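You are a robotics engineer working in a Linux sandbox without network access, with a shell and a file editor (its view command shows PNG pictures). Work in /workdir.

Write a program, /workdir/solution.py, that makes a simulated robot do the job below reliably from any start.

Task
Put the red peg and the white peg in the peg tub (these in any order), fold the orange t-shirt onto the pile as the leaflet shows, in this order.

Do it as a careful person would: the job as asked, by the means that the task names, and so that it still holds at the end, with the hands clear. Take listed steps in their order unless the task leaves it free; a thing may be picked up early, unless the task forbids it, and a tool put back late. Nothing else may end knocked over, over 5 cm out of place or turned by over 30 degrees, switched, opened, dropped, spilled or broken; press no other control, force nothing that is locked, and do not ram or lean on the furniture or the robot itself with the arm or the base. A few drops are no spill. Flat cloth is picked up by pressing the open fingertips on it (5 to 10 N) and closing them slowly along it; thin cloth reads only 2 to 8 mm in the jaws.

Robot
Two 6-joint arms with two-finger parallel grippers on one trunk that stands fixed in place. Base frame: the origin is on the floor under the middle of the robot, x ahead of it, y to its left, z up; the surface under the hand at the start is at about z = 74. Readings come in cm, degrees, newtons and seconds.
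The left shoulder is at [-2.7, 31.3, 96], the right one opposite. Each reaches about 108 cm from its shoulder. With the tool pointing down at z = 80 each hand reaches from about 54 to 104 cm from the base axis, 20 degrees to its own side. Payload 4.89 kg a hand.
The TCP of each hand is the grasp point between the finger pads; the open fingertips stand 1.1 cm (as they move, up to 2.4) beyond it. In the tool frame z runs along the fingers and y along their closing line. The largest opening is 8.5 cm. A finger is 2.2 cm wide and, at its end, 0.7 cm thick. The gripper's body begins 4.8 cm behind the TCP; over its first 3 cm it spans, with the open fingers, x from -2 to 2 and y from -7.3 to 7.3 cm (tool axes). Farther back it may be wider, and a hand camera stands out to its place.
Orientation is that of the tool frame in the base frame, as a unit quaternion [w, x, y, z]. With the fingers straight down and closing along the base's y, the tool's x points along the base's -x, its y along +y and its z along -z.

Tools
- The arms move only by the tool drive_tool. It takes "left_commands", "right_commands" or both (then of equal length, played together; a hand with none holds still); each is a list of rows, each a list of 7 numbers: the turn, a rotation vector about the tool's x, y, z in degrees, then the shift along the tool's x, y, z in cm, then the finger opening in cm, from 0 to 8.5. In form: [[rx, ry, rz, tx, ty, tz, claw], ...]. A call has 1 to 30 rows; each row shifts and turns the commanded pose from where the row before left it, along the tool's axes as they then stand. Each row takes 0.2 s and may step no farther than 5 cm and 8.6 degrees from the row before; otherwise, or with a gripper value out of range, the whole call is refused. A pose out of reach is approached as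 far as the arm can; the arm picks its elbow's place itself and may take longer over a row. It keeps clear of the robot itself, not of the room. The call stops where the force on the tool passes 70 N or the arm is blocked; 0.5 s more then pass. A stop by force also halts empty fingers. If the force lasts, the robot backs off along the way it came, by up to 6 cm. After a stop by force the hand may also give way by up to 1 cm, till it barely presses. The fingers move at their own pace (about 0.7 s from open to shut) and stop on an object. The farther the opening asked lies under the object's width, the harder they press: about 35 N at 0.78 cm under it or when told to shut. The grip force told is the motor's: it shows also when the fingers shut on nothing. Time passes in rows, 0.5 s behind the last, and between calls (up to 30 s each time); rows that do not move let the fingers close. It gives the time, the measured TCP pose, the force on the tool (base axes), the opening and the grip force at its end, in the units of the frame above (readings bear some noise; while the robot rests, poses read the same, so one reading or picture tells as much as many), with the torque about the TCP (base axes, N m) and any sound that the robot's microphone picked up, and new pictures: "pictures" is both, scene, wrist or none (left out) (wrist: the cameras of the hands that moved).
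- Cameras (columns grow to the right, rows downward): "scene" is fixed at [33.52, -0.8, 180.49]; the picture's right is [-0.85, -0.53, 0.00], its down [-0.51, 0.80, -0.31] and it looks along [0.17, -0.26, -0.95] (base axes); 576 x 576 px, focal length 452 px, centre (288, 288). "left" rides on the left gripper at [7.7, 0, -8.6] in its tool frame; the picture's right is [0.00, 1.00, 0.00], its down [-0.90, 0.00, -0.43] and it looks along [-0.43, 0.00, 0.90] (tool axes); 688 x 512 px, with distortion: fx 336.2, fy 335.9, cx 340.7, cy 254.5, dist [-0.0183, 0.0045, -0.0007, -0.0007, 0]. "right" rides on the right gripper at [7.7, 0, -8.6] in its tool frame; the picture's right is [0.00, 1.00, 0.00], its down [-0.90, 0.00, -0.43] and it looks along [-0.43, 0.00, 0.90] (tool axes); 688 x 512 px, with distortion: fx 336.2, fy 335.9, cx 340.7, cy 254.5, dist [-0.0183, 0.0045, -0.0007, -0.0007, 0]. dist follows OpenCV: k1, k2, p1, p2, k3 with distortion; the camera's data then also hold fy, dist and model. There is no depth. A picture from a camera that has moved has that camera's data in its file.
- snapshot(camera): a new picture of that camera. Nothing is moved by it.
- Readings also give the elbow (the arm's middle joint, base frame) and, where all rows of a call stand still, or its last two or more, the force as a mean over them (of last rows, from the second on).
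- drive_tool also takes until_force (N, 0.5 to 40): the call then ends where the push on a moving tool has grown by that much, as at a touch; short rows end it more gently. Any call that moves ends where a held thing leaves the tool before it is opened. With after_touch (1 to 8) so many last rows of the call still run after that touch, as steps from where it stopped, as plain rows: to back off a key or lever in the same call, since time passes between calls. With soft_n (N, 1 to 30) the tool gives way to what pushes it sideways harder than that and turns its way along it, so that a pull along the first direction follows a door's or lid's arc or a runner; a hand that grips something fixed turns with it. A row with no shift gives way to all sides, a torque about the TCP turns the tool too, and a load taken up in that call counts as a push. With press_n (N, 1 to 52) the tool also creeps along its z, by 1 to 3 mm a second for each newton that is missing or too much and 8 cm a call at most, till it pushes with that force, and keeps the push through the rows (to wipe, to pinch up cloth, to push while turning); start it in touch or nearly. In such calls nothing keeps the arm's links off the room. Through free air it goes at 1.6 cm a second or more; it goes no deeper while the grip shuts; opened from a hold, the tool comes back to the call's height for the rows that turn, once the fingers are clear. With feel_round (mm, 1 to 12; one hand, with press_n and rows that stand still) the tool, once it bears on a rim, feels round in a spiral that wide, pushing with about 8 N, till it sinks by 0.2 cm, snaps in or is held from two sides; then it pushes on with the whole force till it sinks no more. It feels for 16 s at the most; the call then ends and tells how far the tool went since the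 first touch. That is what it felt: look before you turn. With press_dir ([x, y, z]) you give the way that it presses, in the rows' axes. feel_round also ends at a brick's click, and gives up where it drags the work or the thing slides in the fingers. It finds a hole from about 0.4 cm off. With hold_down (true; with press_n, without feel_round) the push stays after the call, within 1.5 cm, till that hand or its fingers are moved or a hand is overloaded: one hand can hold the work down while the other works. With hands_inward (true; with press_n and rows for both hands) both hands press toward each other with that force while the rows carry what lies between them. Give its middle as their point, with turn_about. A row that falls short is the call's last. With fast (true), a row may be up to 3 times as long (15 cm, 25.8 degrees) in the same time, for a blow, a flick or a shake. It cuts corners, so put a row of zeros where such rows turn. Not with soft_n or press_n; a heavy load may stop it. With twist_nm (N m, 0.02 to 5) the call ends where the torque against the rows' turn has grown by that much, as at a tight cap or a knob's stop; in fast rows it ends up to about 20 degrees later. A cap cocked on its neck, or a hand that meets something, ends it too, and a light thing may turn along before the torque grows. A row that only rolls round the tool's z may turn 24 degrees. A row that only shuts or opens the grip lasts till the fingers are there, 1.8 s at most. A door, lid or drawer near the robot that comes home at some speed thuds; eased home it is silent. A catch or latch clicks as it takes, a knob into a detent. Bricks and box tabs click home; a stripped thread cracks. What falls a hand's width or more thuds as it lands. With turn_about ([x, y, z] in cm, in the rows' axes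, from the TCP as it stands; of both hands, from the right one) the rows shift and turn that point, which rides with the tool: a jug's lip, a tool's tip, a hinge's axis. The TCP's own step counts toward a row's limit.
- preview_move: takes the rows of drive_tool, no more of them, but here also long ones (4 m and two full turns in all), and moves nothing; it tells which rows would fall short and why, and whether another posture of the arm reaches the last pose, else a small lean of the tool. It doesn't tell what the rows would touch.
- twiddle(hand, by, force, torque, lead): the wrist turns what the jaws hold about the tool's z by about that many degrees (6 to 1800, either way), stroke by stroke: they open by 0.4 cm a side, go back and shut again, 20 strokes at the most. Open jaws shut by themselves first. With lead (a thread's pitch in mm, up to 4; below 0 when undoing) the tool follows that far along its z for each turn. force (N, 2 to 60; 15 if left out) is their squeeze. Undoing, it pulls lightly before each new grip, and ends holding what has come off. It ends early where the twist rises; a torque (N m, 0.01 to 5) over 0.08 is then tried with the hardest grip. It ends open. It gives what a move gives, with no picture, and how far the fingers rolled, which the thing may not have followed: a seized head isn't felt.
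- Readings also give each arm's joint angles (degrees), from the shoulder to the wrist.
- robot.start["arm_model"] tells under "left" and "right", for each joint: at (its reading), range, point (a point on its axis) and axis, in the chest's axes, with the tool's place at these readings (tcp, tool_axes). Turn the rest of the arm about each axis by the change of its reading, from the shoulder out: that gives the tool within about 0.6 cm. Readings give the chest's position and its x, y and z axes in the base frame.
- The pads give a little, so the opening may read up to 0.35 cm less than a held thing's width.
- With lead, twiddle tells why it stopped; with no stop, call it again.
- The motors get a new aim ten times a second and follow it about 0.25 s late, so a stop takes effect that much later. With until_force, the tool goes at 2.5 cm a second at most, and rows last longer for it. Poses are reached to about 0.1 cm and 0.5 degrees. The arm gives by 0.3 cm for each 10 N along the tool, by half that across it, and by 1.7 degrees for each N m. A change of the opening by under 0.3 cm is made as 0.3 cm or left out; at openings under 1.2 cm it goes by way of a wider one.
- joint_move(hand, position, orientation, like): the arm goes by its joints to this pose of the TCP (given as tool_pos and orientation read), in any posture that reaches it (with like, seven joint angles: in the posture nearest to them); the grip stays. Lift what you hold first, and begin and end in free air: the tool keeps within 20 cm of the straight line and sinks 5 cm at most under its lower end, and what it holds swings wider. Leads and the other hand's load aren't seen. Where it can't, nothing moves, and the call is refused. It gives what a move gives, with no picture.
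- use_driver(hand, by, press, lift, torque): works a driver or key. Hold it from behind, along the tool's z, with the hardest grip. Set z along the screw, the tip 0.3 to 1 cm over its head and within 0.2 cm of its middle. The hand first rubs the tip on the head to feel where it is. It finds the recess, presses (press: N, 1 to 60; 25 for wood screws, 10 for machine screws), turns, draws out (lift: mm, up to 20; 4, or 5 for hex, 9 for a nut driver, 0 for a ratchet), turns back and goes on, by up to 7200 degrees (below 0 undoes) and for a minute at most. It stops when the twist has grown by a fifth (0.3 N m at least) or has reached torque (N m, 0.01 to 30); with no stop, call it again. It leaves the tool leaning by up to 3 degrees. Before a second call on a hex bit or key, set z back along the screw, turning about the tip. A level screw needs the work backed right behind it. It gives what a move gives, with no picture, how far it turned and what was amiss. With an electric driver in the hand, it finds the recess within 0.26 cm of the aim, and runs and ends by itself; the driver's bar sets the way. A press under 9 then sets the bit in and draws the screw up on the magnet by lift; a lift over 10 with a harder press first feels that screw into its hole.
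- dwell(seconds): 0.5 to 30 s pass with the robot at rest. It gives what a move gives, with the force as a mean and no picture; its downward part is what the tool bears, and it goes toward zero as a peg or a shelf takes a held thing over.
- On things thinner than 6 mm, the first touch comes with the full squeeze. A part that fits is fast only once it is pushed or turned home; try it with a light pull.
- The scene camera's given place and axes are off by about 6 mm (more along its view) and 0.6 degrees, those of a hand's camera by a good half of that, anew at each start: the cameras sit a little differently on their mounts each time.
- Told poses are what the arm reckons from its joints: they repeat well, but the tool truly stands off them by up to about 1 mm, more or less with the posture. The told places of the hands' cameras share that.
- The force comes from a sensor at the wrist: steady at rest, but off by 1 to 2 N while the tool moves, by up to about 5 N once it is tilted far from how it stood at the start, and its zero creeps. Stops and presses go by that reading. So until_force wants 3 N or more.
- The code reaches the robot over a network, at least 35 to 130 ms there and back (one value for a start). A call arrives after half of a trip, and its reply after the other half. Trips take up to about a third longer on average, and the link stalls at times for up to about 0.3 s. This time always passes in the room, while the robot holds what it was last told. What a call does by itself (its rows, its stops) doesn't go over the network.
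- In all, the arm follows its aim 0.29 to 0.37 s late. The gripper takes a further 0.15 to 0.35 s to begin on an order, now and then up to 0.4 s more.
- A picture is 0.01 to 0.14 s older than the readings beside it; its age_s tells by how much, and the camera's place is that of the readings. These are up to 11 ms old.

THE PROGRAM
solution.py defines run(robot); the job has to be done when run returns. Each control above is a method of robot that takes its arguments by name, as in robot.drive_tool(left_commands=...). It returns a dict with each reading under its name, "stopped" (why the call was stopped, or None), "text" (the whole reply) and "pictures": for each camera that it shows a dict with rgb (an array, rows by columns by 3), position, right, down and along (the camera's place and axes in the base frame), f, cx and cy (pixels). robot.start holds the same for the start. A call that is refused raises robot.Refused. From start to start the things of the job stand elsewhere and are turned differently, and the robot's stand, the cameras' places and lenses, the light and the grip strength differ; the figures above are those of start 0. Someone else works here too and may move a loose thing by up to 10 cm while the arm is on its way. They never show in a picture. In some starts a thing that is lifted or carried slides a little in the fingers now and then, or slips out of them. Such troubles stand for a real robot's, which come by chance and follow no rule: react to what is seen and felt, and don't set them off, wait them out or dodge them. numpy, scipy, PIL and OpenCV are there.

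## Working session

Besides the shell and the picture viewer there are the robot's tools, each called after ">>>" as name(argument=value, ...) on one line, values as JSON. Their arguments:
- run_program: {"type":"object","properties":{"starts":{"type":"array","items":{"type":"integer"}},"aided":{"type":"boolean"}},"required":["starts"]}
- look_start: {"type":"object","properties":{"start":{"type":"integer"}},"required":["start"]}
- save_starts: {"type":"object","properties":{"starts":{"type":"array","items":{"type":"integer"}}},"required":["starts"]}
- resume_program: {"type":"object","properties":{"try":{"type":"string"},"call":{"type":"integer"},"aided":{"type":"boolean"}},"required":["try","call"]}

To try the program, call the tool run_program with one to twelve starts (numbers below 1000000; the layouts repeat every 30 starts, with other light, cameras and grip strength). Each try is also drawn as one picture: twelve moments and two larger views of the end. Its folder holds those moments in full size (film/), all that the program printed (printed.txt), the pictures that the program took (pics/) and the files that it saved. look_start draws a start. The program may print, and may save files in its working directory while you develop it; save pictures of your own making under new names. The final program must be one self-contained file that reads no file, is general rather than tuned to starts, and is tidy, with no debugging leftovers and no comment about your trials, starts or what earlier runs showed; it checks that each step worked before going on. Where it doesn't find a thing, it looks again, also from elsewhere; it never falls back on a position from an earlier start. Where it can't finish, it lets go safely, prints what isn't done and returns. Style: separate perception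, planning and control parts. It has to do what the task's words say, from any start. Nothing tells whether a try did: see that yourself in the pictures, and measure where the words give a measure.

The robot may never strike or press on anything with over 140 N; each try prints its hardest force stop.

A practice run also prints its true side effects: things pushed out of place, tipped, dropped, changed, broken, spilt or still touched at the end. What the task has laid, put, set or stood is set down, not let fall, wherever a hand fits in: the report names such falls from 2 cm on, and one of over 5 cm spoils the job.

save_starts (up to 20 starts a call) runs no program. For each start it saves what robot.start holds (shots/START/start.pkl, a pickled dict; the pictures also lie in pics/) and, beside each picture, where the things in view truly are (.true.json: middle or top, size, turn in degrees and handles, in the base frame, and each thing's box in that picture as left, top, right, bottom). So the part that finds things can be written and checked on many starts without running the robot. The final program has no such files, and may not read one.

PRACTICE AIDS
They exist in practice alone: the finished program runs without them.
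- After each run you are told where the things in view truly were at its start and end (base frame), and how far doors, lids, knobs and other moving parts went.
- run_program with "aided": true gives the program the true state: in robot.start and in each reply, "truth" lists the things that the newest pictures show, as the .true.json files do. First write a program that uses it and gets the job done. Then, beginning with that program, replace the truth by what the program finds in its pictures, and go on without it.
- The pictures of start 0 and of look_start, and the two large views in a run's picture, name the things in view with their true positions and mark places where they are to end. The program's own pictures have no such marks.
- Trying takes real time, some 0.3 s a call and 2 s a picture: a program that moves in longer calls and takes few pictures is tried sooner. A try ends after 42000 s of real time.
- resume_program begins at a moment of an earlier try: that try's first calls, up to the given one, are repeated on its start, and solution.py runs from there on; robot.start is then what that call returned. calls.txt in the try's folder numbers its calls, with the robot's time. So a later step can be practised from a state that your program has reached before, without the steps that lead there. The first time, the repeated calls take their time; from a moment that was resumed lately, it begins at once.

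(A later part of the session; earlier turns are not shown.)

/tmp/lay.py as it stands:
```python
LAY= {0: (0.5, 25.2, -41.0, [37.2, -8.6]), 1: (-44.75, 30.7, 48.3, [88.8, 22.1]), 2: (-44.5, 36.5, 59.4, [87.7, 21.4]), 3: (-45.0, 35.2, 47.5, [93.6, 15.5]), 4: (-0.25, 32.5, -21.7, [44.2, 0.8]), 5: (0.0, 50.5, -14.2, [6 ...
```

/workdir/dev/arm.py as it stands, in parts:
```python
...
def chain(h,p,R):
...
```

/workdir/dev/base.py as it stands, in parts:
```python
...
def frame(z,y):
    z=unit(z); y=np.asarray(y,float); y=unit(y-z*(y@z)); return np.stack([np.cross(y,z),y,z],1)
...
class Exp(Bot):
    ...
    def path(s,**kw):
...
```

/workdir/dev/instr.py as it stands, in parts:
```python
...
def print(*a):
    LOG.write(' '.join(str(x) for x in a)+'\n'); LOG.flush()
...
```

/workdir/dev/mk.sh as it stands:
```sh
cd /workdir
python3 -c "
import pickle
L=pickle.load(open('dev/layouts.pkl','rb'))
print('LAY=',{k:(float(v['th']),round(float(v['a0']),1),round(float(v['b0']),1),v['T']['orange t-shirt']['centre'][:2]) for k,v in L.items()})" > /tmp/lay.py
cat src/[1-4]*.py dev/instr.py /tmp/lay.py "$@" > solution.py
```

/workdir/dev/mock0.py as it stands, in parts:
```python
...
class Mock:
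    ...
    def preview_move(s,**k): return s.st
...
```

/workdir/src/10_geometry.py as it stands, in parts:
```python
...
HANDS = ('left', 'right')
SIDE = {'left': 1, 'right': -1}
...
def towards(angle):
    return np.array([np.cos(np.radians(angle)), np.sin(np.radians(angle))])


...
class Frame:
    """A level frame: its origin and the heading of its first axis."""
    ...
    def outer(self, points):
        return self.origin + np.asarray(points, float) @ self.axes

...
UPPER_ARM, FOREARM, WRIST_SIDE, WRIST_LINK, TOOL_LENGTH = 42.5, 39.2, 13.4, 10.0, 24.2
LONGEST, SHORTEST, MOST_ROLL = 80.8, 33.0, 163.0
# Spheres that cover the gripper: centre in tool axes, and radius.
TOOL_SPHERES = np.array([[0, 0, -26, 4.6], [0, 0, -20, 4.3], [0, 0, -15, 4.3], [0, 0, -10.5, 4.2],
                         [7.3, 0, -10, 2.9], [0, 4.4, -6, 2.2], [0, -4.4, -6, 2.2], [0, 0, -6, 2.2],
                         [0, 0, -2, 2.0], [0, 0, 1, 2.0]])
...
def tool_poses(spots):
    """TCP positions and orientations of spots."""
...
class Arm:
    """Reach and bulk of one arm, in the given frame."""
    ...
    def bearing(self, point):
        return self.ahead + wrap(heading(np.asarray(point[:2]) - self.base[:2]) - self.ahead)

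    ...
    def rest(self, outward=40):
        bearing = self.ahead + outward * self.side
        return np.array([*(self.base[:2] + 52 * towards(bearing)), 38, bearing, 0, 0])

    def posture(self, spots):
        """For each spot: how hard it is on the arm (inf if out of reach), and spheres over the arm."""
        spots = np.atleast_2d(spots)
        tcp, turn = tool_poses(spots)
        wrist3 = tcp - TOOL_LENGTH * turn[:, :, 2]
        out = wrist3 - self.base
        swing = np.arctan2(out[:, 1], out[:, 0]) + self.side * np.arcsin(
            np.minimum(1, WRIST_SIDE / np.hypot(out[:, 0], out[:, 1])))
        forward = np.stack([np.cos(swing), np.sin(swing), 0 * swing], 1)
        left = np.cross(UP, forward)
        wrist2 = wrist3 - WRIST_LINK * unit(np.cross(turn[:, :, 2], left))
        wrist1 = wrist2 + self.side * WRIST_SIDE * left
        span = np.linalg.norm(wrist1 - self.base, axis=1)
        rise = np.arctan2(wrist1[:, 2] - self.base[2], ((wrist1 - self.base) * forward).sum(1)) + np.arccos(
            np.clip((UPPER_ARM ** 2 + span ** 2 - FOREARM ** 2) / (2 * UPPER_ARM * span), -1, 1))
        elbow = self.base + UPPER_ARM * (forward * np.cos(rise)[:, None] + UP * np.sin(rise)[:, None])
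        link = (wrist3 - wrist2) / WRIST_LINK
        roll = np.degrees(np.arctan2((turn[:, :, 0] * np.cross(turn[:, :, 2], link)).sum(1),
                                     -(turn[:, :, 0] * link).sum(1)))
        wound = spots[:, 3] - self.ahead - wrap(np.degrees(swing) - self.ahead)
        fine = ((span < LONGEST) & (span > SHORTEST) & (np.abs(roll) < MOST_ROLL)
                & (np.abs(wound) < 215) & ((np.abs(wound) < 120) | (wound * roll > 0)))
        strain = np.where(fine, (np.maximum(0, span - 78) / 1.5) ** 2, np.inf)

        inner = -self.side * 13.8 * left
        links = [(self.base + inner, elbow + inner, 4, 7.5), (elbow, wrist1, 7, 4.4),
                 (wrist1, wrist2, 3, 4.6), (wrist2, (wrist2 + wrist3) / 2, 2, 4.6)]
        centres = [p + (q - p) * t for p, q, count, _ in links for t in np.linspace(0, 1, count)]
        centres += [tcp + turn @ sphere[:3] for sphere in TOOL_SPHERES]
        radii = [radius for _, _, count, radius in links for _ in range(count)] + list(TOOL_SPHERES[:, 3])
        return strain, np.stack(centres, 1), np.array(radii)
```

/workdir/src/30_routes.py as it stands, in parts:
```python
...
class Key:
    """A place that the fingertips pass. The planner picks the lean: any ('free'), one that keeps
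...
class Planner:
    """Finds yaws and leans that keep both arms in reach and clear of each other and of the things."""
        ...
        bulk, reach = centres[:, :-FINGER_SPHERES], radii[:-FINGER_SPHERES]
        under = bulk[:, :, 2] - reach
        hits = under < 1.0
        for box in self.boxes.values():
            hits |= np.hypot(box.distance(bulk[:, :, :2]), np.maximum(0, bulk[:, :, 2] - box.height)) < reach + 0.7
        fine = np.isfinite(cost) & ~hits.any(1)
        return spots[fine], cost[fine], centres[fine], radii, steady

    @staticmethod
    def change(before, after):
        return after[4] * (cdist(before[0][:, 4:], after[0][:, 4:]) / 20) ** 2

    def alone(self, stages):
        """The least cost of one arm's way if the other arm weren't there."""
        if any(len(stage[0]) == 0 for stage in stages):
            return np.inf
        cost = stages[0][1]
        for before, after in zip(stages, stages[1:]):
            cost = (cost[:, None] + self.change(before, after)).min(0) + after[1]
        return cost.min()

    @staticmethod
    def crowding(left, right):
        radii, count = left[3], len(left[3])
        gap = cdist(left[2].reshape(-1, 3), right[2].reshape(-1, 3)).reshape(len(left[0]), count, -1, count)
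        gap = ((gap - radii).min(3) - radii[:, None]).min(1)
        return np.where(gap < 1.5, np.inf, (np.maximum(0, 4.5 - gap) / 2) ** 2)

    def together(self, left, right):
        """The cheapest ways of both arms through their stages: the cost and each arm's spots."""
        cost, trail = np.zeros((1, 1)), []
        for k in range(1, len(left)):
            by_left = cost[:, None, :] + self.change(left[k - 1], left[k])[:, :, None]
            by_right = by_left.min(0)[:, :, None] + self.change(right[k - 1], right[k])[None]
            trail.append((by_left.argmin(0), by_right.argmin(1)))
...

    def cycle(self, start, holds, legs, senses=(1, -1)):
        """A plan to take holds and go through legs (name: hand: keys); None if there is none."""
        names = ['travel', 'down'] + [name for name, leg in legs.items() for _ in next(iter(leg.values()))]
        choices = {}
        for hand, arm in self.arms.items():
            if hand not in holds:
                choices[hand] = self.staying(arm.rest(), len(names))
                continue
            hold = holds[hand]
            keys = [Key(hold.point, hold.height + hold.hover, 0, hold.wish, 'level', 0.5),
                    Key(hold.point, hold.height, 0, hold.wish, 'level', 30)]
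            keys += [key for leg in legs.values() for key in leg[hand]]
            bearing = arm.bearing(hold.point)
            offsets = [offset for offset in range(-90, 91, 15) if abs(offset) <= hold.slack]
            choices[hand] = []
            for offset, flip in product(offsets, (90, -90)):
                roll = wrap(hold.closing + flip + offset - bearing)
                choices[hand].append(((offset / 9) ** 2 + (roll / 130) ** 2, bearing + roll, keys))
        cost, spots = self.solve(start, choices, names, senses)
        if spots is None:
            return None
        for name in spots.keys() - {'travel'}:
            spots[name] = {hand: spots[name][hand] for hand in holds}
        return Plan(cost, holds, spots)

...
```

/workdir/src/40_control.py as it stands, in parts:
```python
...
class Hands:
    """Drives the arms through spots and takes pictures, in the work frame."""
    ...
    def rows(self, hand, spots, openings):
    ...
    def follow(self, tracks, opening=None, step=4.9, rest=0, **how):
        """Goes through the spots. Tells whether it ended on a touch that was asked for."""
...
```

```bash
cd /workdir; (python3 dev/mock1.py 6 14 16 17 19 22 2>&1 | grep -v Warn | cut -c1-400) & (python3 dev/mock1.py 24 28 0 8 12 2>&1 | grep -v Warn| cut -c1-400); wait; for i in 6 14 16 17 19 22 24 28 0 8 12; do echo $i $(grep plan /tmp/mock/$i/log.txt | sed "s/.*\] //" | tr '\n' '|'); done
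```

```text
6 done 38 ['no peg plan', 'TROUBLE no plan'] ['  File "solution.py", line 633, in best', "    if not plans: raise Trouble('no plan')", '                  ^^^^^^^^^^^^^^^^^^^^^^^^', 'Trouble: no plan', '', "   truth fail {'centre': [15.8, 27.5, 3.2], 'corners': [[25.1, 21.2, 0.4], [12.5, 39.8, 0.8], [6.5, 33.1, 0.2], [21.5, 16.7, 0.3]], 'top_z': 85.1, 'own_corners': [[23.7, 26.9, 0.1], [16.4, 27.1,
  im=np.full_like(p['rgb'],(160,190,160)); cv2.fillPoly(im,[np.int32(project(p,np.column_stack([poly,[z]*len(poly)]))*8)],(220,120,50),cv2.LINE_AA,3); p['rgb']=im
  layout 14 tr t 173.8 gap [0.4 4.  3. ] [(np.float64(44.0), 118), (np.float64(78.9), -20)]
  layout 14 tr t 180.4 gap [-2.6  4.   3. ] [(np.float64(49.6), 126), (np.float64(77.4), -20)]
  layout 14 tr t 185.4 gap [-2.2  3.   4. ] [(np.float64(71.4), 115), (np.float64(76.7), -41)]
14 done 209 [] 
16 done 48 ['TROUBLE no plan'] ['  File "solution.py", line 633, in best', "    if not plans: raise Trouble('no plan')", '                  ^^^^^^^^^^^^^^^^^^^^^^^^', 'Trouble: no plan', '', "   truth fail {'centre': [17.0, 34.0, 3.2], 'corners': [[25.6, 26.8, 0.4], [15.1, 46.5, 0.8], [8.4, 40.6, 0.2], [21.6, 22.7, 0.3]], 'top_z': 85.1, 'own_corners': [[24.8, 32.6, 0.1], [17.6, 33.5, 0.1], [14.5, 
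17 done 116 ['TROUBLE no plan'] ['  File "solution.py", line 633, in best', "    if not plans: raise Trouble('no plan')", '                  ^^^^^^^^^^^^^^^^^^^^^^^^', 'Trouble: no plan', '', "   truth fail {'centre': [15.6, 30.3, 3.2], 'corners': [[22.6, 21.5, 0.4], [16.0, 43.0, 0.8], [8.3, 38.4, 0.2], [17.9, 18.3, 0.3]], 'top_z': 85.1, 'own_corners': [[2.3, 40.7, 0.0], [2.3, 15.6, 0.0]], 'lies_o
19 done 201 [] 
22 done 149 ['TROUBLE no plan'] ['  File "solution.py", line 633, in best', "    if not plans: raise Trouble('no plan')", '                  ^^^^^^^^^^^^^^^^^^^^^^^^', 'Trouble: no plan', '', "   truth fail {'centre': [13.9, 28.0, 3.2], 'corners': [[24.0, 22.8, 0.4], [9.2, 39.8, 0.8], [4.0, 32.5, 0.2], [20.9, 18.0, 0.3]], 'top_z': 85.1, 'own_corners': [[21.8, 34.4, 0.0], [21.8, 15.6, 0.0]], 'lies_
24 done 49 ['TROUBLE no plan'] ['  File "solution.py", line 633, in best', "    if not plans: raise Trouble('no plan')", '                  ^^^^^^^^^^^^^^^^^^^^^^^^', 'Trouble: no plan', '', "   truth fail {'centre': [17.4, 23.9, 3.2], 'corners': [[28.3, 20.9, 0.4], [10.3, 34.6, 0.8], [6.8, 26.3, 0.2], [26.3, 15.5, 0.3]], 'top_z': 85.1, 'own_corners': [[25.1, 25.9, 0.1], [18.1, 23.7, 0.1], [10.5, 
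28 done 184 [] 
  im=np.full_like(p['rgb'],(160,190,160)); cv2.fillPoly(im,[np.int32(project(p,np.column_stack([poly,[z]*len(poly)]))*8)],(220,120,50),cv2.LINE_AA,3); p['rgb']=im
0 done 158 ['TROUBLE no plan'] ['  File "solution.py", line 633, in best', "    if not plans: raise Trouble('no plan')", '                  ^^^^^^^^^^^^^^^^^^^^^^^^', 'Trouble: no plan', '', "   truth fail {'centre': [11.9, 32.1, 3.2], 'corners': [[21.8, 26.6, 0.4], [7.6, 44.0, 0.8], [2.2, 37.0, 0.2], [18.5, 21.8, 0.3]], 'top_z': 85.1, 'own_corners': [[2.3, 34.4, 0.0], [2.3, 15.6, 0.0]], 'lies_ope
8 done 185 [] 
12 done 166 ['TROUBLE no plan'] ['  File "solution.py", line 633, in best', "    if not plans: raise Trouble('no plan')", '                  ^^^^^^^^^^^^^^^^^^^^^^^^', 'Trouble: no plan', '', "   truth fail {'centre': [11.8, 31.3, 3.2], 'corners': [[22.2, 26.9, 0.4], [6.2, 42.7, 0.8], [1.5, 35.1, 0.2], [19.5, 21.9, 0.3]], 'top_z': 85.1, 'own_corners': [[21.8, 34.4, 0.0], [21.8, 15.6, 0.0]], 'lies_
6 None 0.0s|None 0.0s|None 0.0s|None 0.0s|None 0.0s|no peg plan|3.9 0.1s|None 0.4s|TROUBLE no plan| if not plans: raise Trouble('no plan')|Trouble: no plan|
14 0.4 0.1s|0.3 0.2s|1.3 0.8s|12.7 1.2s|0.0 0.3s|1.4 0.5s|0.1 0.3s|0.1 0.5s|0.0 0.3s|None 0.1s|8.9 0.3s|0.5 0.6s|12.5 3.1s|46.3 6.8s|None 1.1s|
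16 2.4 0.1s|0.3 0.1s|None 0.2s|TROUBLE no plan| if not plans: raise Trouble('no plan')|Trouble: no plan|
17 0.3 0.1s|0.2 0.1s|27.9 0.5s|44.3 1.0s|11.4 0.6s|0.9 0.8s|None 0.2s|None 4.9s|TROUBLE no plan| if not plans: raise Trouble('no plan')|Trouble: no plan|
19 0.8 0.1s|0.3 0.1s|16.0 1.1s|26.9 1.2s|0.1 0.3s|0.4 0.4s|2.1 0.3s|0.0 0.4s|0.2 0.3s|5.2 0.6s|39.1 0.2s|7.8 2.2s|21.4 0.6s|6.5 0.4s|7.7 0.4s|
22 12.0 0.1s|0.5 0.1s|1.3 1.3s|4.0 1.1s|4.9 0.9s|13.8 0.6s|5.2 0.5s|5.0 0.6s|2.0 0.6s|None 4.8s|None 4.6s|TROUBLE no plan| p=best(plans); s.take(p,'tr'); s.h.follow(p.legs['lift']); s.h.picture('scene','hang3')| if not plans: raise Trouble('no plan')|Trouble: no plan|
24 24.4 0.1s|2.4 0.1s|None 0.2s|TROUBLE no plan| if not plans: raise Trouble('no plan')|Trouble: no plan|
28 0.5 0.1s|0.4 0.1s|14.1 0.8s|5.0 1.0s|0.3 0.8s|0.1 0.6s|14.2 0.6s|0.1 0.9s|12.4 3.4s|29.8 8.7s|39.1 3.2s|
0 13.9 0.1s|5.3 0.1s|4.2 1.0s|21.5 2.1s|2.7 0.6s|0.1 0.3s|4.5 1.9s|23.5 0.2s|0.2 0.5s|0.0 0.3s|0.0 0.4s|1.0 0.3s|None 2.8s|TROUBLE no plan| if not plans: raise Trouble('no plan')|Trouble: no plan|
8 0.5 0.1s|0.4 0.1s|1.9 0.9s|6.4 1.0s|2.3 0.7s|0.7 0.6s|None 0.2s|0.2 0.8s|1.3 0.8s|55.5 6.4s|38.5 2.3s|
12 2.9 0.1s|0.9 0.1s|4.7 0.9s|21.3 1.2s|0.3 0.4s|0.2 0.5s|0.6 0.5s|6.7 0.2s|0.5 0.3s|2.1 0.6s|0.1 0.3s|None 0.1s|14.5 4.1s|None 2.4s|None 2.4s|TROUBLE no plan| p=best(plans); s.take(p,'tr'); s.h.follow(p.legs['lift']); s.h.picture('scene','hang3')| if not plans: raise Trouble('no plan')|Trouble: no plan|
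```

```bash
cd /workdir; cat > dev/e6.py <<'EOF'
def run(robot):
    H=Hands(robot); P=Planner(H.frame); rng=np.random.default_rng(int(abs(robot.start['left_tool_pos'][0])*100)); out=[]
    for h in HANDS:
        o=HANDS[1-HANDS.index(h)]; s=SIDE[h]
        H.follow({h:[np.array([56,s*25,25,0,0,0.])],o:[P.arms[o].rest(60)]})
        for i in range(190):
            tip=np.array([rng.uniform(8,42),s*rng.uniform(-15,62),rng.choice([1,1,10,25,44])]); br=P.arms[h].bearing(tip)
            sp=np.array([*tip,br+rng.uniform(-120,120),*(rng.uniform(0,45)*towards(rng.uniform(0,360)))])
            pre=sp.copy(); pre[:2]=P.arms[h].base[:2]+55*towards(np.clip(br*s,-60,30)*s); pre[2]=max(pre[2],12)
            try: r=robot.preview_move(**{h+'_commands':H.rows(h,[pre,sp],[3,3])})
            except robot.Refused as e: continue
            out.append((h,sp,r['text']))
    pickle.dump(out,open('prev.pkl','wb'))
EOF
sh dev/mk.sh dev/e6.py
```

```text
(no output)
```

>>> run_program(starts=[5,10,15])

```text
start 5: the program ran to its end; ended at 31 s after 382 calls; force stops 0; side effects: none; picture: runs/007_start5/film.png
truly, at the start (base frame, cm): red peg middle [63.1, -22.5, 79.0], turned -74.0 degrees; peg tub top [90.1, -18.5, 74.4], turned -88.0 degrees; white peg middle [69.8, -25.0, 79.0], turned -94.0 degrees; orange t-shirt middle [68.0, 11.7, 77.2], its own corners (two of the hem, then the upper outer ends) [[76.0, 11.4, 74.1], [68.7, 11.3, 74.1], [64.0, 21.9, 74.1], [72.8, 3.5, 74.1]], the middle of its top edge [59.9, 14.7, 74.5], 20% lying open; folded blue t-shirt middle [66.3, -24.2, 77.1], turned -85.0 degrees; folded blue t-shirt middle [67.5, -23.5, 75.0], turned -87.0 degrees
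truly, at the end (base frame, cm): red peg middle [63.1, -22.5, 79.0], turned -74.0 degrees; peg tub top [90.1, -18.5, 74.4], turned -88.0 degrees; white peg middle [69.8, -25.0, 79.0], turned -94.0 degrees; orange t-shirt middle [68.0, 11.7, 77.2], its own corners (two of the hem, then the upper outer ends) [[76.0, 11.4, 74.1], [68.7, 11.3, 74.1], [64.0, 21.9, 74.1], [72.8, 3.5, 74.1]], the middle of its top edge [59.9, 14.7, 74.5], 20% lying open; folded blue t-shirt middle [66.3, -24.2, 77.1], turned -85.0 degrees; folded blue t-shirt middle [67.5, -23.5, 75.0], turned -87.0 degrees; peg tub middle [90.1, -18.5, 76.5], turned -88.0 degrees

start 10: the program ran to its end; ended at 25 s after 382 calls; force stops 0; side effects: none; picture: runs/007_start10/film.png
truly, at the start (base frame, cm): red peg middle [71.5, -15.4, 79.0], turned -76.0 degrees; peg tub top [98.2, -13.7, 74.4], turned -115.0 degrees; white peg middle [78.1, -18.2, 79.0], turned -96.0 degrees; orange t-shirt middle [73.8, 21.7, 77.2], its own corners (two of the hem, then the upper outer ends) [[81.8, 21.4, 74.1], [74.5, 21.3, 74.1], [69.8, 31.9, 74.1], [78.6, 13.5, 74.1]], the middle of its top edge [65.7, 24.7, 74.5], 21% lying open; folded blue t-shirt middle [74.6, -17.3, 77.1], turned -87.0 degrees; folded blue t-shirt middle [75.7, -16.7, 75.0], turned -89.0 degrees
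truly, at the end (base frame, cm): red peg middle [71.5, -15.4, 79.0], turned -76.0 degrees; peg tub top [98.2, -13.7, 74.4], turned -115.0 degrees; white peg middle [78.1, -18.2, 79.0], turned -96.0 degrees; orange t-shirt middle [73.8, 21.7, 77.2], its own corners (two of the hem, then the upper outer ends) [[81.8, 21.4, 74.1], [74.5, 21.3, 74.1], [69.8, 31.9, 74.1], [78.6, 13.5, 74.1]], the middle of its top edge [65.7, 24.7, 74.5], 21% lying open; folded blue t-shirt middle [74.6, -17.3, 77.1], turned -87.0 degrees; folded blue t-shirt middle [75.7, -16.7, 75.0], turned -89.0 degrees

start 15: the program ran to its end; ended at 40 s after 382 calls; force stops 0; side effects: none; picture: runs/007_start15/film.png
truly, at the start (base frame, cm): red peg middle [67.8, -13.2, 79.0], turned -70.0 degrees; peg tub top [96.6, -14.6, 74.4], turned -89.0 degrees; white peg middle [74.7, -15.3, 79.0], turned -90.0 degrees; orange t-shirt middle [73.7, 20.1, 77.2], its own corners (two of the hem, then the upper outer ends) [[81.6, 20.9, 74.1], [74.4, 19.8, 74.1], [68.4, 29.8, 74.1], [79.5, 12.7, 74.1]], the middle of its top edge [65.3, 22.1, 74.5], 21% lying open; folded blue t-shirt middle [71.0, -14.7, 77.1], turned -81.0 degrees; folded blue t-shirt middle [72.2, -13.6, 75.0], turned -83.0 degrees
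truly, at the end (base frame, cm): red peg middle [67.8, -13.2, 79.0], turned -70.0 degrees; peg tub top [96.6, -14.6, 74.4], turned -89.0 degrees; white peg middle [74.7, -15.3, 79.0], turned -90.0 degrees; orange t-shirt middle [73.7, 20.1, 77.2], its own corners (two of the hem, then the upper outer ends) [[81.6, 20.9, 74.1], [74.4, 19.8, 74.1], [68.4, 29.8, 74.1], [79.5, 12.7, 74.1]], the middle of its top edge [65.3, 22.1, 74.5], 21% lying open; folded blue t-shirt middle [71.0, -14.7, 77.1], turned -81.0 degrees; folded blue t-shirt middle [72.2, -13.6, 75.0], turned -83.0 degrees
```

```bash
cd /workdir; cat > /tmp/t.py <<'EOF'
exec(open('/workdir/src/10_geometry.py').read())
import pickle,sys,collections,re,glob
sys.path.insert(0,'/workdir/dev'); import arm as A0
F=Frame(np.zeros(2),0.); arms={h:Arm(h,F) for h in HANDS}; R=[]
for f in glob.glob('/workdir/runs/007_*/prev.pkl'):
    for h,sp,t in pickle.load(open(f,'rb')):
        p,M=tool_poses(sp); C=A0.chain(h,p[0]+[0,0,74],M[0]); k='ok' if 'every' in t else re.search(r'row \d: (.*?);',t).group(1)[:34]
        st,cen,rad=arms[h].posture(sp); w=np.linalg.norm((p[0]-24.2*M[0][:,2]-arms[h].base)[:2])
        R.append((k,C['D'],w,C['el'],C['phi']*SIDE[h],C['roll'],C['pitch'],C['side'],(cen[0][-10:,0]-rad[-10:]).min(),sp[2],'row 1' in t,sp,h,t))
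print(collections.Counter(r[0] for r in R))
for lo in range(10,50,3):
    print(lo,dict(collections.Counter(r[0][-14:] for r in R if lo<=r[1]<lo+3 and not r[10])))
for r in sorted(R,key=lambda r:-r[1]):
    if r[0]!='ok' and r[1]>25 and not r[10] and 'joint 6' not in r[0]: print(r[0][-12:],np.round(r[1:10]).astype(int),np.round(r[11][:2]),r[12][0])
pickle.dump(R,open('/tmp/R.pkl','wb'))
EOF
python3 /tmp/t.py | head -70
```

```text
Counter({'ok': 747, "the arm would meet the robot's bod": 360, 'joint 6 at its end (1 is at the sh': 26, "the arm can't take that pose from ": 5, 'joint 3 at its end (1 is at the sh': 1, 'the arm would meet the other arm': 1})
10 {"he robot's bod": 65}
13 {"he robot's bod": 39, 'ok': 8}
16 {'ok': 42, "he robot's bod": 28}
19 {'ok': 40, "he robot's bod": 13}
22 {'ok': 43, "he robot's bod": 11, 'hat pose from ': 1}
25 {'ok': 43, "he robot's bod": 13}
28 {'ok': 49, "he robot's bod": 37}
31 {'ok': 62, "he robot's bod": 19}
34 {'ok': 55, "he robot's bod": 5, '1 is at the sh': 1}
37 {'ok': 45, "he robot's bod": 7}
40 {'ok': 48, "he robot's bod": 7, '1 is at the sh': 1}
43 {'ok': 47, "he robot's bod": 5, 'hat pose from ': 1}
46 {'ok': 47, '1 is at the sh': 3, 'hat pose from ': 2, "he robot's bod": 6}
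49 {'ok': 54, "he robot's bod": 4, 'hat pose from ': 1}
is at the sh [ 83  76  37 -60  21 -37   5  21  44] [ 26. -15.] l
he other arm [  64   74   41  -69 -104  -33  -28   14    1] [26. 14.] r
 robot's bod [ 64  53  85 -85  60 -31  28  -9  44] [8. 3.] l
 robot's bod [ 60  54  86 -82 -43  13 -30  -6  44] [14. 15.] r
 robot's bod [ 54  64  53 -72  74 -24 -14   8   1] [16. 10.] r
 robot's bod [ 53  64  54 -76  71 -14   8   0   1] [ 11. -15.] l
 robot's bod [ 52  62  54 -77  87 -25 -22   1   1] [14.  8.] r
 robot's bod [  51    8  148  119 -134  -34    6    6   44] [18. 32.] l
 robot's bod [  50    5  151   77 -156   -1    1    6   44] [ 12. -40.] r
 robot's bod [  49   12  152   49 -136    1   -3    9   44] [16. 34.] l
 robot's bod [ 49   8 149  75 -75 -39 -10   4  44] [15. 23.] l
t pose from  [  49   13  152   11 -107    3   -5    3   44] [10. 27.] l
 robot's bod [  49   11  152   88 -179    2   14   12   44] [ 23. -42.] r
 robot's bod [ 48  59  59 -71 -57  -7  -3   5   1] [ 10. -14.] l
 robot's bod [  48    4  153   43 -133    9   -1    4   44] [12. 42.] l
 robot's bod [ 48  59  59 -74 -56  -8  -2  -1   1] [ 9. 13.] r
t pose from  [ 47   8 153 127  -3  -1  25   7  44] [ 22. -53.] r
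 robot's bod [ 46  58  59 -62  26  -2   1  11   1] [ 20. -13.] l
 robot's bod [ 46  57  60 -73  19 -10 -16   5   1] [15.  9.] r
t pose from  [ 46  12 154  38  16  15   3   7  44] [ 20. -36.] r
 robot's bod [ 45   7 155  31 -18  19  -6   4  44] [18. 38.] l
 robot's bod [ 45  56  58 -75 -93 -23  34   2   1] [19. -2.] l
 robot's bod [ 45  11 156 107 -59 -11 -43  10  44] [35. 47.] l
 robot's bod [ 44  12 156  63 -34  20  10   8  44] [17. 47.] l
 robot's bod [ 44  55  62 -73  84 -15 -21   3   1] [16.  4.] r
t pose from  [ 43   9 158  21  51   9  37   4  44] [ 18. -19.] r
 robot's bod [ 42  11 157  46 101  27  -6   9  44] [ 20. -45.] r
 robot's bod [ 41  52  65 -63  40 -10   4   7   1] [17. -4.] l
 robot's bod [ 41  16 148  42 101  17  31  13  44] [17. 52.] l
 robot's bod [ 41  13 159 101 142  24  26  14  44] [ 28. -56.] r
 robot's bod [ 41  51  61 -73 -49 -28  35   2   1] [19.  5.] l
 robot's bod [ 40  52  64 -60 -90   2  -5  14   1] [ 18. -10.] l
 robot's bod [ 40  52  60 -71   0   3 -27   4   1] [21.  7.] r
 robot's bod [ 40  51  64 -65  -8  -8 -21   9   1] [22.  1.] r
 robot's bod [ 39  51  61 -68 -75  -5  32   6   1] [24. -2.] l
 robot's bod [ 39  49  68 -56  -3 -15  10  10   1] [14.  2.] r
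 robot's bod [ 38  50  66 -72 -62   0   0  -2   1] [8. 7.] r
 robot's bod [ 37  48  70 -56   7 -17   3  11   1] [15. -2.] r
 robot's bod [ 37  48  69 -69  36 -10  -5   4   1] [11.  1.] r
 robot's bod [ 37  47  69 -53 -65 -34  -7   9   1] [ 16. -12.] r
 robot's bod [ 37  48  64 -74 -59   5 -18   1   1] [15.  6.] r
 robot's bod [ 37  47  70 -59 -73 -21  -6   8   1] [11.  3.] l
 robot's bod [ 37  48  63 -70 -81  13  -3   1   1] [12. 11.] r
 robot's bod [ 35  46  58 -62  93  26  -1  10   1] [21. 13.] r
 robot's bod [ 35  46  67 -68 -65 -20 -31   5   1] [20. -8.] r
 robot's bod [ 33  45  71 -66 -73  -2   6   7   1] [14. -1.] l
 robot's bod [ 33  42  48 -84  69  37  27  -8   1] [ 11. -12.] l
 robot's bod [ 33  24 130  48 -69 -35  10  13  25] [16. 40.] l
 robot's bod [ 33  44  73 -55  45  -8   0   8   1] [17.  3.] l
 robot's bod [ 33  44  69 -58  63   4 -11   5   1] [14. -5.] l
 robot's bod [ 32  44  72 -65  56  -4 -14   7   1] [17. -3.] r
 robot's bod [ 32  12 170  74  53  -6   1   8  25] [ 17. -36.] r
 robot's bod [ 32  21 137   6 -87 -28  -9  10  25] [12. 25.] l
 robot's bod [  32   13  170   68 -147  -14   17    6   25] [ 9. 34.] l
 robot's bod [ 32  43  62 -59  78  21  -2  11   1] [22.  8.] rException ignored on flushing sys.stdout:
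BrokenPipeError: [Errno 32] Broken pipe
```

```bash
cd /workdir; cat > /tmp/t2.py <<'EOF'
exec(open('/workdir/src/10_geometry.py').read())
import pickle
R=[r for r in pickle.load(open('/tmp/R.pkl','rb')) if not r[10] and 'joint 6' not in r[0]]
F=Frame(np.zeros(2),0.); arms={h:Arm(h,F) for h in HANDS}
X=[]
for r in R:
    st,cen,rad=arms[r[12]].posture(r[11]); cen=cen[0][11:]; rad=rad[11:]
    X.append((r[0]=='ok',r[1],r[2],r[3],cen,rad,r))
res=[]
for D,w,el,bx,bh in product((15,18,21,24),(16,19,22,25),(110,120,130,140),(16,18,20,22,24,26),(4,10,16,22,30)):
    fp=n=0
    for ok,d,ww,e,cen,rad,r in X:
        if d>D and ww>w and e<el and (np.hypot(np.maximum(0,cen[:,0]-bx),np.maximum(0,cen[:,2]-bh))>rad).all(): n+=1; fp+=not ok
    res.append((fp,-n,D,w,el,bx,bh))
for k in range(0,8): print(sorted(x for x in res if x[0]==k)[:2])
print(sum(x[0] for x in X))
for ok,d,ww,e,cen,rad,r in X:
    if not ok and d>18 and ww>19 and e<130 and r[8]>16: print(np.round(r[1:10]).astype(int),np.round(r[11][:2]),r[12][0],r[13][-90:-50])
EOF
python3 /tmp/t2.py
```

```text
[]
[]
[]
[(3, -652, 15, 25, 140, 16, 10), (3, -650, 15, 25, 130, 16, 10)]
[(4, -645, 15, 25, 140, 22, 4), (4, -643, 15, 25, 130, 22, 4)]
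[(5, -632, 18, 25, 140, 20, 4), (5, -630, 18, 25, 130, 20, 4)]
[(6, -664, 15, 25, 140, 20, 4), (6, -662, 15, 25, 130, 20, 4)]
[(7, -668, 15, 16, 130, 16, 10), (7, -668, 15, 19, 130, 16, 10)]
747
[ 18  24 121  65  -8 -13 -21  22  10] [33. 45.] l rom here; it does with the tool turned b
[ 83  76  37 -60  21 -37   5  21  44] [ 26. -15.] l om here; it does with the tool turned by
```

```bash
cd /workdir; python3 - <<'EOF'
import re
p='src/10_geometry.py'; s=open(p).read()
s=s.replace("LONGEST, SHORTEST, MOST_ROLL = 80.8, 33.0, 163.0","LONGEST, SHORTEST, MOST_ROLL, MOST_RISE = 80.8, 20.0, 163.0, 120.0\nTRUNK_FRONT, TRUNK_TOP = 18.0, 11.0")
s=s.replace("""        fine = ((span < LONGEST) & (span > SHORTEST) & (np.abs(roll) < MOST_ROLL)
                & (np.abs(wound) < 215) & ((np.abs(wound) < 120) | (wound * roll > 0)))
        strain = np.where(fine, (np.maximum(0, span - 78) / 1.5) ** 2, np.inf)

""","""        fine = ((span < LONGEST) & (span > SHORTEST) & (radius > 22) & (rise < np.radians(MOST_RISE))
                & (np.abs(roll) < MOST_ROLL) & (np.abs(wound) < 215) & ((np.abs(wound) < 120) | (wound * roll > 0)))
        strain = (np.maximum(0, span - 78) / 1.5) ** 2 + (np.maximum(0, 28 - np.minimum(span, radius)) / 5) ** 2

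""")
s=s.replace("""        swing = np.arctan2(out[:, 1], out[:, 0]) + self.side * np.arcsin(
            np.minimum(1, WRIST_SIDE / np.hypot(out[:, 0], out[:, 1])))
""","""        radius = np.hypot(out[:, 0], out[:, 1])
        swing = np.arctan2(out[:, 1], out[:, 0]) + self.side * np.arcsin(np.minimum(1, WRIST_SIDE / radius))
""")
s=s.replace("""        radii = [radius for _, _, count, radius in links for _ in range(count)] + list(TOOL_SPHERES[:, 3])
        return strain, np.stack(centres, 1), np.array(radii)
""","""        centres = np.stack(centres, 1)
        radii = np.array([size for _, _, count, size in links for _ in range(count)] + list(TOOL_SPHERES[:, 3]))
        off_trunk = np.hypot(np.maximum(0, self.frame.outer(centres[:, :, :2])[:, :, 0] - TRUNK_FRONT),
                             np.maximum(0, centres[:, :, 2] - TRUNK_TOP))
        fine &= (off_trunk > radii)[:, 11:].all(1)
        return np.where(fine, strain, np.inf), centres, radii
""")
open(p,'w').write(s)
p='src/30_routes.py'; s=open(p).read()
s=s.replace("""        names = ['travel', 'down'] + [""","""        legs = self.refined(holds, legs)
        names = ['travel', 'down'] + [""")
s=s.replace("""    def cycle(self""","""    @staticmethod
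    def refined(holds, legs):
        \"\"\"The legs with keys put into their long stretches, but for those that go at a set pace.\"\"\"
        last = {hand: Key(hold.point, hold.height, 0, hold.wish) for hand, hold in holds.items()}
        result = {}
        for name, leg in legs.items():
            result[name] = {hand: [] for hand in leg}
            for keys in zip(*leg.values()):
                length = max(np.hypot(np.linalg.norm(key.point - last[hand].point), key.height - last[hand].height)
                             for hand, key in zip(leg, keys))
                count = 1 if keys[0].steady >= 30 else int(length / 11) + 1
                for hand, key in zip(leg, keys):
                    mixed = [{field: np.add(getattr(last[hand], field) , np.subtract(getattr(key, field), getattr(last[hand], field)) * k / count)
                              for field in ('point', 'height', 'turn', 'wish')} for k in range(1, count + 1)]
                    result[name][hand] += [replace(key, **fields) for fields in mixed]
                    last[hand] = key
        return result

    def cycle(self""")
open(p,'w').write(s)
EOF
cat > dev/mockall.sh <<'EOF'
cd /workdir; A=(); B=(); k=0
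for i in "$@"; do if (( k++ % 2 )); then B+=($i); else A+=($i); fi; done
(OMP_NUM_THREADS=1 python3 -W ignore dev/mock1.py ${A[@]} 2>&1 | cut -c1-150) & (OMP_NUM_THREADS=1 python3 -W ignore dev/mock1.py ${B[@]} 2>&1 | cut -c1-150); wait
for i in "$@"; do echo $i $(grep '   plan' /tmp/mock/$i/log.txt | sed "s/.*\] //; s/ .*//" | tr '\n' '|'); done
EOF
sh dev/mk.sh dev/e5.py; bash dev/mockall.sh 4 6 14 16 17 19 22 24 28 0 8 12
```

```text
  layout 6 pegs t 12.6 gap [99] [(np.float64(58.6), -15), (np.float64(28.0), 97)]
  layout 6 pegs t 15.6 gap [99] [(np.float64(58.6), -15), (np.float64(25.1), 105)]
  layout 6 pegs t 16.6 gap [99] [(np.float64(58.6), -15), (np.float64(23.5), 105)]
  layout 6 pegs t 17.8 gap [99] [(np.float64(58.6), -15), (np.float64(25.5), 105)]
  layout 6 pegs t 30.8 gap [99] [(np.float64(58.6), -15), (np.float64(28.9), 89)]
  layout 6 pegs t 31.8 gap [99] [(np.float64(58.6), -15), (np.float64(28.9), 89)]
  layout 6 hem t 72.2 gap [17.5  4.   4. ] [(np.float64(29.0), -61), (np.float64(32.0), 51)]
  layout 6 hem t 76.4 gap [16.8  4.   4. ] [(np.float64(26.1), -64), (np.float64(29.1), 58)]
  layout 6 hem t 77.4 gap [16.8  4.   4. ] [(np.float64(25.3), -64), (np.float64(28.4), 58)]
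  layout 6 hem t 79.0 gap [17.9  4.   4. ] [(np.float64(26.4), -66), (np.float64(30.0), 59)]
  layout 6 hem t 86.4 gap [20.  3.  3.] [(np.float64(27.9), -69), (np.float64(31.7), 61)]
  layout 6 hem t 88.4 gap [16.2  4.   4. ] [(np.float64(28.0), -62), (np.float64(26.6), 57)]
  layout 6 hem t 89.4 gap [16.2  4.   4. ] [(np.float64(29.1), -62), (np.float64(27.6), 57)]
  layout 6 up t 135.2 gap [7.3 3.  3. ] [(np.float64(28.3), -57), (np.float64(32.9), 50)]
  layout 6 up t 136.2 gap [7.3 3.  3. ] [(np.float64(27.5), -57), (np.float64(32.3), 50)]
6 done 148 ['TROUBLE no plan'] ['  File "solution.py", line 657, in best', "    if not plans: raise Trouble('no plan')", '                  ^^^^^^^^^^
  layout 16 slv t 48.0 gap [11.8  4.   4. ] [(np.float64(29.0), -77), (np.float64(62.1), 61)]
  layout 16 slv t 51.8 gap [10.1  4.   4. ] [(np.float64(26.5), -79), (np.float64(60.4), 64)]
  layout 16 slv t 53.4 gap [10.1  4.   4. ] [(np.float64(21.8), -79), (np.float64(58.6), 64)]
  layout 16 slv t 55.0 gap [10.7  4.   4. ] [(np.float64(22.6), -80), (np.float64(59.3), 64)]
  layout 16 hem t 69.8 gap [11.1  4.   4. ] [(np.float64(28.5), -68), (np.float64(44.2), 34)]
  layout 16 hem t 74.6 gap [6.9 4.  4. ] [(np.float64(24.0), -68), (np.float64(40.2), 46)]
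  layout 16 hem t 75.6 gap [6.9 4.  4. ] [(np.float64(23.2), -68), (np.float64(39.7), 46)]
  layout 16 hem t 77.2 gap [7.4 4.  4. ] [(np.float64(25.2), -69), (np.float64(40.9), 47)]
  layout 16 hem t 84.2 gap [19.3  4.   4. ] [(np.float64(28.4), -90), (np.float64(45.0), 52)]
  layout 16 hem t 85.8 gap [16.2  3.   4. ] [(np.float64(26.2), -81), (np.float64(38.1), 45)]
  layout 16 hem t 86.8 gap [16.2  3.   4. ] [(np.float64(27.4), -81), (np.float64(38.7), 45)]
  layout 16 up t 137.4 gap [2.8 5.  5. ] [(np.float64(28.2), 9), (np.float64(40.5), 116)]
  layout 16 up t 138.6 gap [3.4 5.  5. ] [(np.float64(26.1), 11), (np.float64(40.3), 120)]
  layout 16 up t 139.6 gap [3.4 5.  5. ] [(np.float64(25.0), 11), (np.float64(40.1), 120)]
  layout 16 up t 141.2 gap [3.4 5.  5. ] [(np.float64(26.5), 10), (np.float64(39.7), 124)]
16 done 190 [] 
  layout 19 hem t 71.0 gap [10.5  4.   4. ] [(np.float64(27.2), -72), (np.float64(46.5), 31)]
  layout 19 hem t 75.8 gap [5.1 4.  4. ] [(np.float64(22.6), -69), (np.float64(42.8), 43)]
  layout 19 hem t 76.8 gap [5.1 4.  4. ] [(np.float64(21.8), -69), (np.float64(42.3), 43)]
  layout 19 hem t 78.4 gap [6.6 4.  4. ] [(np.float64(23.6), -73), (np.float64(43.5), 44)]
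  layout 19 hem t 87.4 gap [13.7  4.   4. ] [(np.float64(28.3), -84), (np.float64(44.2), 46)]
  layout 19 hem t 89.4 gap [12.6  3.   4. ] [(np.float64(27.0), -78), (np.float64(40.6), 42)]
  layout 19 hem t 90.4 gap [12.6  3.   4. ] [(np.float64(28.1), -78), (np.float64(41.3), 42)]
  layout 19 up t 154.6 gap [6.2 5.  5. ] [(np.float64(28.8), 30), (np.float64(50.6), 68)]
  layout 19 up t 160.0 gap [7.1 5.  5. ] [(np.float64(22.4), 33), (np.float64(47.2), 83)]
  layout 19 up t 161.0 gap [7.1 5.  5. ] [(np.float64(21.2), 33), (np.float64(46.7), 83)]
  layout 19 up t 162.6 gap [6.5 7.  4. ] [(np.float64(23.5), 37), (np.float64(48.0), 84)]
  layout 19 tr t 188.0 gap [99] [(np.float64(58.6), -15), (np.float64(28.5), -118)]
  layout 19 tr t 192.2 gap [99] [(np.float64(58.6), -15), (np.float64(25.3), -131)]
  layout 19 tr t 193.2 gap [99] [(np.floa  layout 4 pegs t 15.8 gap [99] [(np.float64(58.6), -15), (np.float64(28.8), 107)]
  layout 4 pegs t 16.8 gap [99] [(np.float64(58.6), -15), (np.float64(28.8), 107)]
  layout 4 hem t 84.8 gap [20.  3.  3.] [(np.float64(27.6), -71), (np.float64(31.6), 62)]
  layout 4 hem t 86.8 gap [20.  3.  4.] [(np.float64(27.6), -71), (np.float64(31.6), 62)]
  layout 4 hem t 87.8 gap [20.  3.  4.] [(np.float64(28.5), -71), (np.float64(32.4), 62)]
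  layout 4 tr t 163.2 gap [3.1 5.  5. ] [(np.float64(58.8), -123), (np.float64(28.9), 29)]
  layout 4 tr t 167.0 gap [4. 5. 5.] [(np.float64(55.6), -119), (np.float64(26.4), 28)]
  layout 4 tr t 168.0 gap [4. 5. 5.] [(np.float64(56.0), -119), (np.float64(28.2), 28)]
4 done 181 [] 
  layout 14 hem t 76.0 gap [18.4  3.   3. ] [(np.float64(28.8), -101), (np.float64(54.1), 49)]
  layout 14 hem t 77.0 gap [18.4  3.   3. ] [(np.float64(28.1), -101), (np.float64(53.7), 49)]
  layout 14 hem t 87.6 gap [21.7  4.   4. ] [(np.float64(28.3), -102), (np.float64(48.0), 51)]
  layout 14 hem t 89.6 gap [21.8  4.   4. ] [(np.float64(26.1), -103), (np.float64(46.7), 50)]
  layout 14 hem t 90.6 gap [21.8  4.   4. ] [(np.float64(27.1), -103), (np.float64(47.1), 50)]
  layout 14 tr t 176.0 gap [0.4 4.  3. ] [(np.float64(44.0), 118), (np.float64(78.9), -20)]
  layout 14 tr t 182.6 gap [-2.6  4.   3. ] [(np.float64(49.6), 126), (np.float64(77.4), -20)]
  layout 14 tr t 187.6 gap [-2.2  3.   4. ] [(np.float64(71.4), 115), (np.float64(76.7), -41)]
  layout 14 tr t 195.4 gap [3.9 5.  5. ] [(np.float64(44.1), 0), (np.float64(28.2), -157)]
  layout 14 tr t 199.2 gap [3.5 5.  5. ] [(np.float64(42.6), 1), (np.float64(27.3), -160)]
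  layout 14 tr t 200.2 gap [3.5 5.  5. ] [(np.float64(43.1), 1), (np.float64(28.0), -160)]
14 done 211 [] 
  layout 17 hem t 72.2 gap [9.7 0.  5. ] [(np.float64(26.0), 22), (np.float64(57.4), 29)]
  layout 17 hem t 77.6 gap [10.9  0.   4. ] [(np.float64(21.8), 24), (np.float64(55.8), 34)]
  layout 17 hem t 78.6 gap [11.1  0.   4. ] [(np.float64(20.6), 24), (np.float64(55.5), 34)]
  layout 17 hem t 80.2 gap [11.4  0.   4. ] [(np.float64(23.0), 33), (np.float64(56.4), 35)]
  layout 17 hem t 88.0 gap [13.1  0.   5. ] [(np.float64(28.5), 50), (np.float64(53.5), 37)]
  layout 17 hem t 89.8 gap [9.9 0.  4. ] [(np.float64(26.3), 47), (np.float64(50.6), 33)]
  layout 17 hem t 90.8 gap [9.6 0.  4. ] [(np.float64(27.5), 47), (np.float64(50.9), 33)]
17 done 117 ['TROUBLE no plan'] ['  File "solution.py", line 657, in best', "    if not plans: raise Trouble('no plan')", '                  ^^^^^^^^^
  layout 22 pegs t 14.6 gap [99] [(np.float64(58.6), -15), (np.float64(28.2), -61)]
  layout 22 pegs t 15.6 gap [99] [(np.float64(58.6), -15), (np.float64(26.8), -61)]
  layout 22 pegs t 16.8 gap [99] [(np.float64(58.6), -15), (np.float64(28.6), -61)]
  layout 22 hem t 71.6 gap [18.9  3.   3. ] [(np.float64(36.2), -59), (np.float64(28.2), 74)]
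  layout 22 hem t 76.4 gap [18.9  3.   3. ] [(np.float64(35.3), -59), (np.float64(27.2), 74)]
  layout 22 hem t 77.4 gap [18.9  3.   3. ] [(np.float64(34.8), -59), (np.float64(26.4), 74)]
  layout 22 hem t 79.0 gap [18.9  3.   3. ] [(np.float64(36.3), -60), (np.float64(28.3), 74)]
  layout 22 f2 t 119.6 gap [13.7  3.   3. ] [(np.float64(28.8), -66), (np.float64(73.6), -5)]
  layout 22 f2 t 120.6 gap [13.7  3.   3. ] [(np.float64(28.8), -66), (np.float64(73.6), -5)]
22 done 150 ['TROUBLE no plan'] ['  File "solution.py", line 657, in best', "    if not plans: raise Trouble('no plan')", '                  ^^^^^^^^^
  layout 28 hem t 73.4 gap [19.  3.  4.] [(np.float64(28.7), -87), (np.float64(43.9), 54)]
  layout 28 hem t 78.2 gap [19.  3.  3.] [(np.float64(27.7), -87), (np.float64(43.3), 54)]
  layout 28 hem t 79.2 gap [19.  3.  3.] [(np.float64(26.9), -87), (np.float64(42.8), 54)]
  layout 28 hem t 80.8 gap [19.  3.  3.] [(np.float64(28.9), -87), (np.float64(44.1), 55)]
  layout 28 tr t 163.6 gap [0.3 4.  3. ] [(np.float64(53.0), 30), (np.float64(77.8), 140)]
  layout 28 tr t 170.2 gap [3.1 5.  5. ] [(np.float64(50.5), -110), (np.float64(26.6), 18)]
  layout 28 tr t 174.0 gat64(58.6), -15), (np.float64(26.5), -131)]
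19 done 203 [] 
  layout 24 pegs t 12.6 gap [99] [(np.float64(58.6), -15), (np.float64(28.2), 100)]
  layout 24 pegs t 15.4 gap [99] [(np.float64(58.6), -15), (np.float64(26.4), 100)]
  layout 24 pegs t 16.4 gap [99] [(np.float64(58.6), -15), (np.float64(24.9), 100)]
  layout 24 pegs t 17.6 gap [99] [(np.float64(58.6), -15), (np.float64(26.7), 100)]
  layout 24 hem t 68.8 gap [14.8  4.   4. ] [(np.float64(27.6), -63), (np.float64(34.4), 45)]
  layout 24 hem t 73.6 gap [12.7  4.   4. ] [(np.float64(25.4), -63), (np.float64(31.7), 52)]
  layout 24 hem t 74.6 gap [12.7  4.   4. ] [(np.float64(24.5), -63), (np.float64(31.1), 52)]
  layout 24 hem t 76.2 gap [13.  4.  4.] [(np.float64(25.8), -64), (np.float64(32.5), 53)]
  layout 24 hem t 84.6 gap [18.5  4.   4. ] [(np.float64(28.3), -73), (np.float64(30.8), 53)]
  layout 24 hem t 86.4 gap [19.2  4.   4. ] [(np.float64(27.5), -73), (np.float64(29.4), 51)]
  layout 24 hem t 87.4 gap [19.2  4.   4. ] [(np.float64(28.7), -73), (np.float64(30.3), 51)]
  layout 24 up t 149.2 gap [5.2 5.  5. ] [(np.float64(27.8), -100), (np.float64(38.4), 82)]
  layout 24 up t 154.0 gap [4.2 5.  5. ] [(np.float64(24.4), -107), (np.float64(36.0), 90)]
  layout 24 up t 155.0 gap [4.2 5.  5. ] [(np.float64(23.5), -107), (np.float64(35.4), 90)]
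  layout 24 up t 156.6 gap [4.2 5.  5. ] [(np.float64(25.6), -108), (np.float64(36.9), 92)]
  layout 24 tr t 185.2 gap [5.8 4.  3. ] [(np.float64(58.9), -4), (np.float64(28.3), -119)]
  layout 24 tr t 189.0 gap [5.8 4.  3. ] [(np.float64(53.0), 4), (np.float64(23.5), -120)]
  layout 24 tr t 190.0 gap [5.8 4.  3. ] [(np.float64(53.5), 4), (np.float64(25.6), -120)]
  layout 24 s6 t 191.0 gap [7.7 4.  3. ] [(np.float64(52.8), 5), (np.float64(28.2), -112)]
24 done 201 [] 
  layout 0 pegs t 13.6 gap [99] [(np.float64(58.6), -15), (np.float64(28.9), -22)]
  layout 0 pegs t 16.2 gap [99] [(np.float64(58.6), -15), (np.float64(25.1), -32)]
  layout 0 pegs t 17.2 gap [99] [(np.float64(58.6), -15), (np.float64(23.4), -32)]
  layout 0 pegs t 18.4 gap [99] [(np.float64(58.6), -15), (np.float64(25.5), -32)]
  layout 0 pegs t 32.8 gap [99] [(np.float64(58.6), -15), (np.float64(28.1), -60)]
  layout 0 pegs t 33.8 gap [99] [(np.float64(58.6), -15), (np.float64(28.1), -60)]
  layout 0 hem t 76.0 gap [10.6  4.   4. ] [(np.float64(43.9), -32), (np.float64(28.0), 68)]
  layout 0 hem t 80.8 gap [5.2 3.  4. ] [(np.float64(39.8), -44), (np.float64(24.2), 65)]
  layout 0 hem t 81.8 gap [5.2 3.  4. ] [(np.float64(39.3), -44), (np.float64(23.4), 65)]
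  layout 0 hem t 83.4 gap [6.6 4.  4. ] [(np.float64(40.5), -45), (np.float64(24.7), 69)]
  layout 0 hem t 92.4 gap [17.9  4.   4. ] [(np.float64(39.4), -50), (np.float64(27.6), 84)]
  layout 0 hem t 94.4 gap [15.9  3.   3. ] [(np.float64(35.5), -45), (np.float64(26.6), 77)]
  layout 0 hem t 95.4 gap [15.9  3.   3. ] [(np.float64(36.2), -45), (np.float64(27.8), 77)]
  layout 0 up t 159.2 gap [6.6 4.  4. ] [(np.float64(46.7), -28), (np.float64(26.9), 67)]
  layout 0 up t 164.6 gap [5.1 4.  4. ] [(np.float64(40.6), -40), (np.float64(22.3), 67)]
  layout 0 up t 165.6 gap [5.1 4.  4. ] [(np.float64(40.2), -40), (np.float64(21.2), 67)]
  layout 0 up t 167.2 gap [5.9 4.  4. ] [(np.float64(42.7), -41), (np.float64(22.4), 72)]
  layout 0 tr t 194.6 gap [6.5 3.  0. ] [(np.float64(73.8), -145), (np.float64(28.3), -59)]
  layout 0 tr t 198.4 gap [6.1 4.  0. ] [(np.float64(74.2), -145), (np.float64(27.4), -51)]
0 done 212 [] 
12 done 168 ['TROUBLE no plan'] ['  File "solution.py", line 657, in best', "    if not plans: raise Trouble('no plan')", '                  ^^^^^^^^^
p [3.8 5.  5. ] [(np.float64(48.4), -106), (np.float64(26.5), 18)]
  layout 28 tr t 175.0 gap [3.8 5.  5. ] [(np.float64(48.6), -106), (np.float64(28.1), 18)]
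28 done 186 [] 
8 done 188 [] 
4 0.6|0.4|1.4|0.3|0.3|0.2|0.7|0.2|0.2|26.9|46.0|
6 1.4|0.4|1.6|1.1|0.2|0.2|1.9|0.2|0.3|None|None|
14 0.4|0.3|1.6|6.7|0.0|1.4|0.1|0.1|0.0|None|0.6|0.5|13.4|48.0|None|
16 0.4|0.3|4.9|6.2|5.1|4.8|19.6|7.0|15.7|42.1|44.4|
17 0.3|0.2|28.3|21.4|4.3|0.9|None|None|
19 0.3|0.3|15.7|14.1|0.1|0.4|0.5|0.0|0.2|5.2|11.3|7.8|6.7|4.1|5.2|
22 0.6|0.5|1.3|0.8|4.9|7.2|4.8|5.0|0.2|None|None|
24 0.9|0.4|2.4|3.0|0.3|0.1|0.3|0.2|0.1|0.7|2.5|1.1|1.9|26.6|50.5|
28 0.5|0.4|14.3|0.8|0.3|0.1|6.9|0.1|13.3|30.1|40.7|
0 1.9|0.5|2.7|9.0|2.7|0.1|4.5|8.6|0.2|0.0|0.0|0.1|4.9|36.2|53.7|
8 0.5|0.4|1.9|6.4|2.3|0.7|None|0.2|1.3|57.0|41.5|
12 2.3|0.9|5.0|22.6|0.3|0.2|0.6|6.7|0.5|2.1|0.1|None|16.3|None|None|
```

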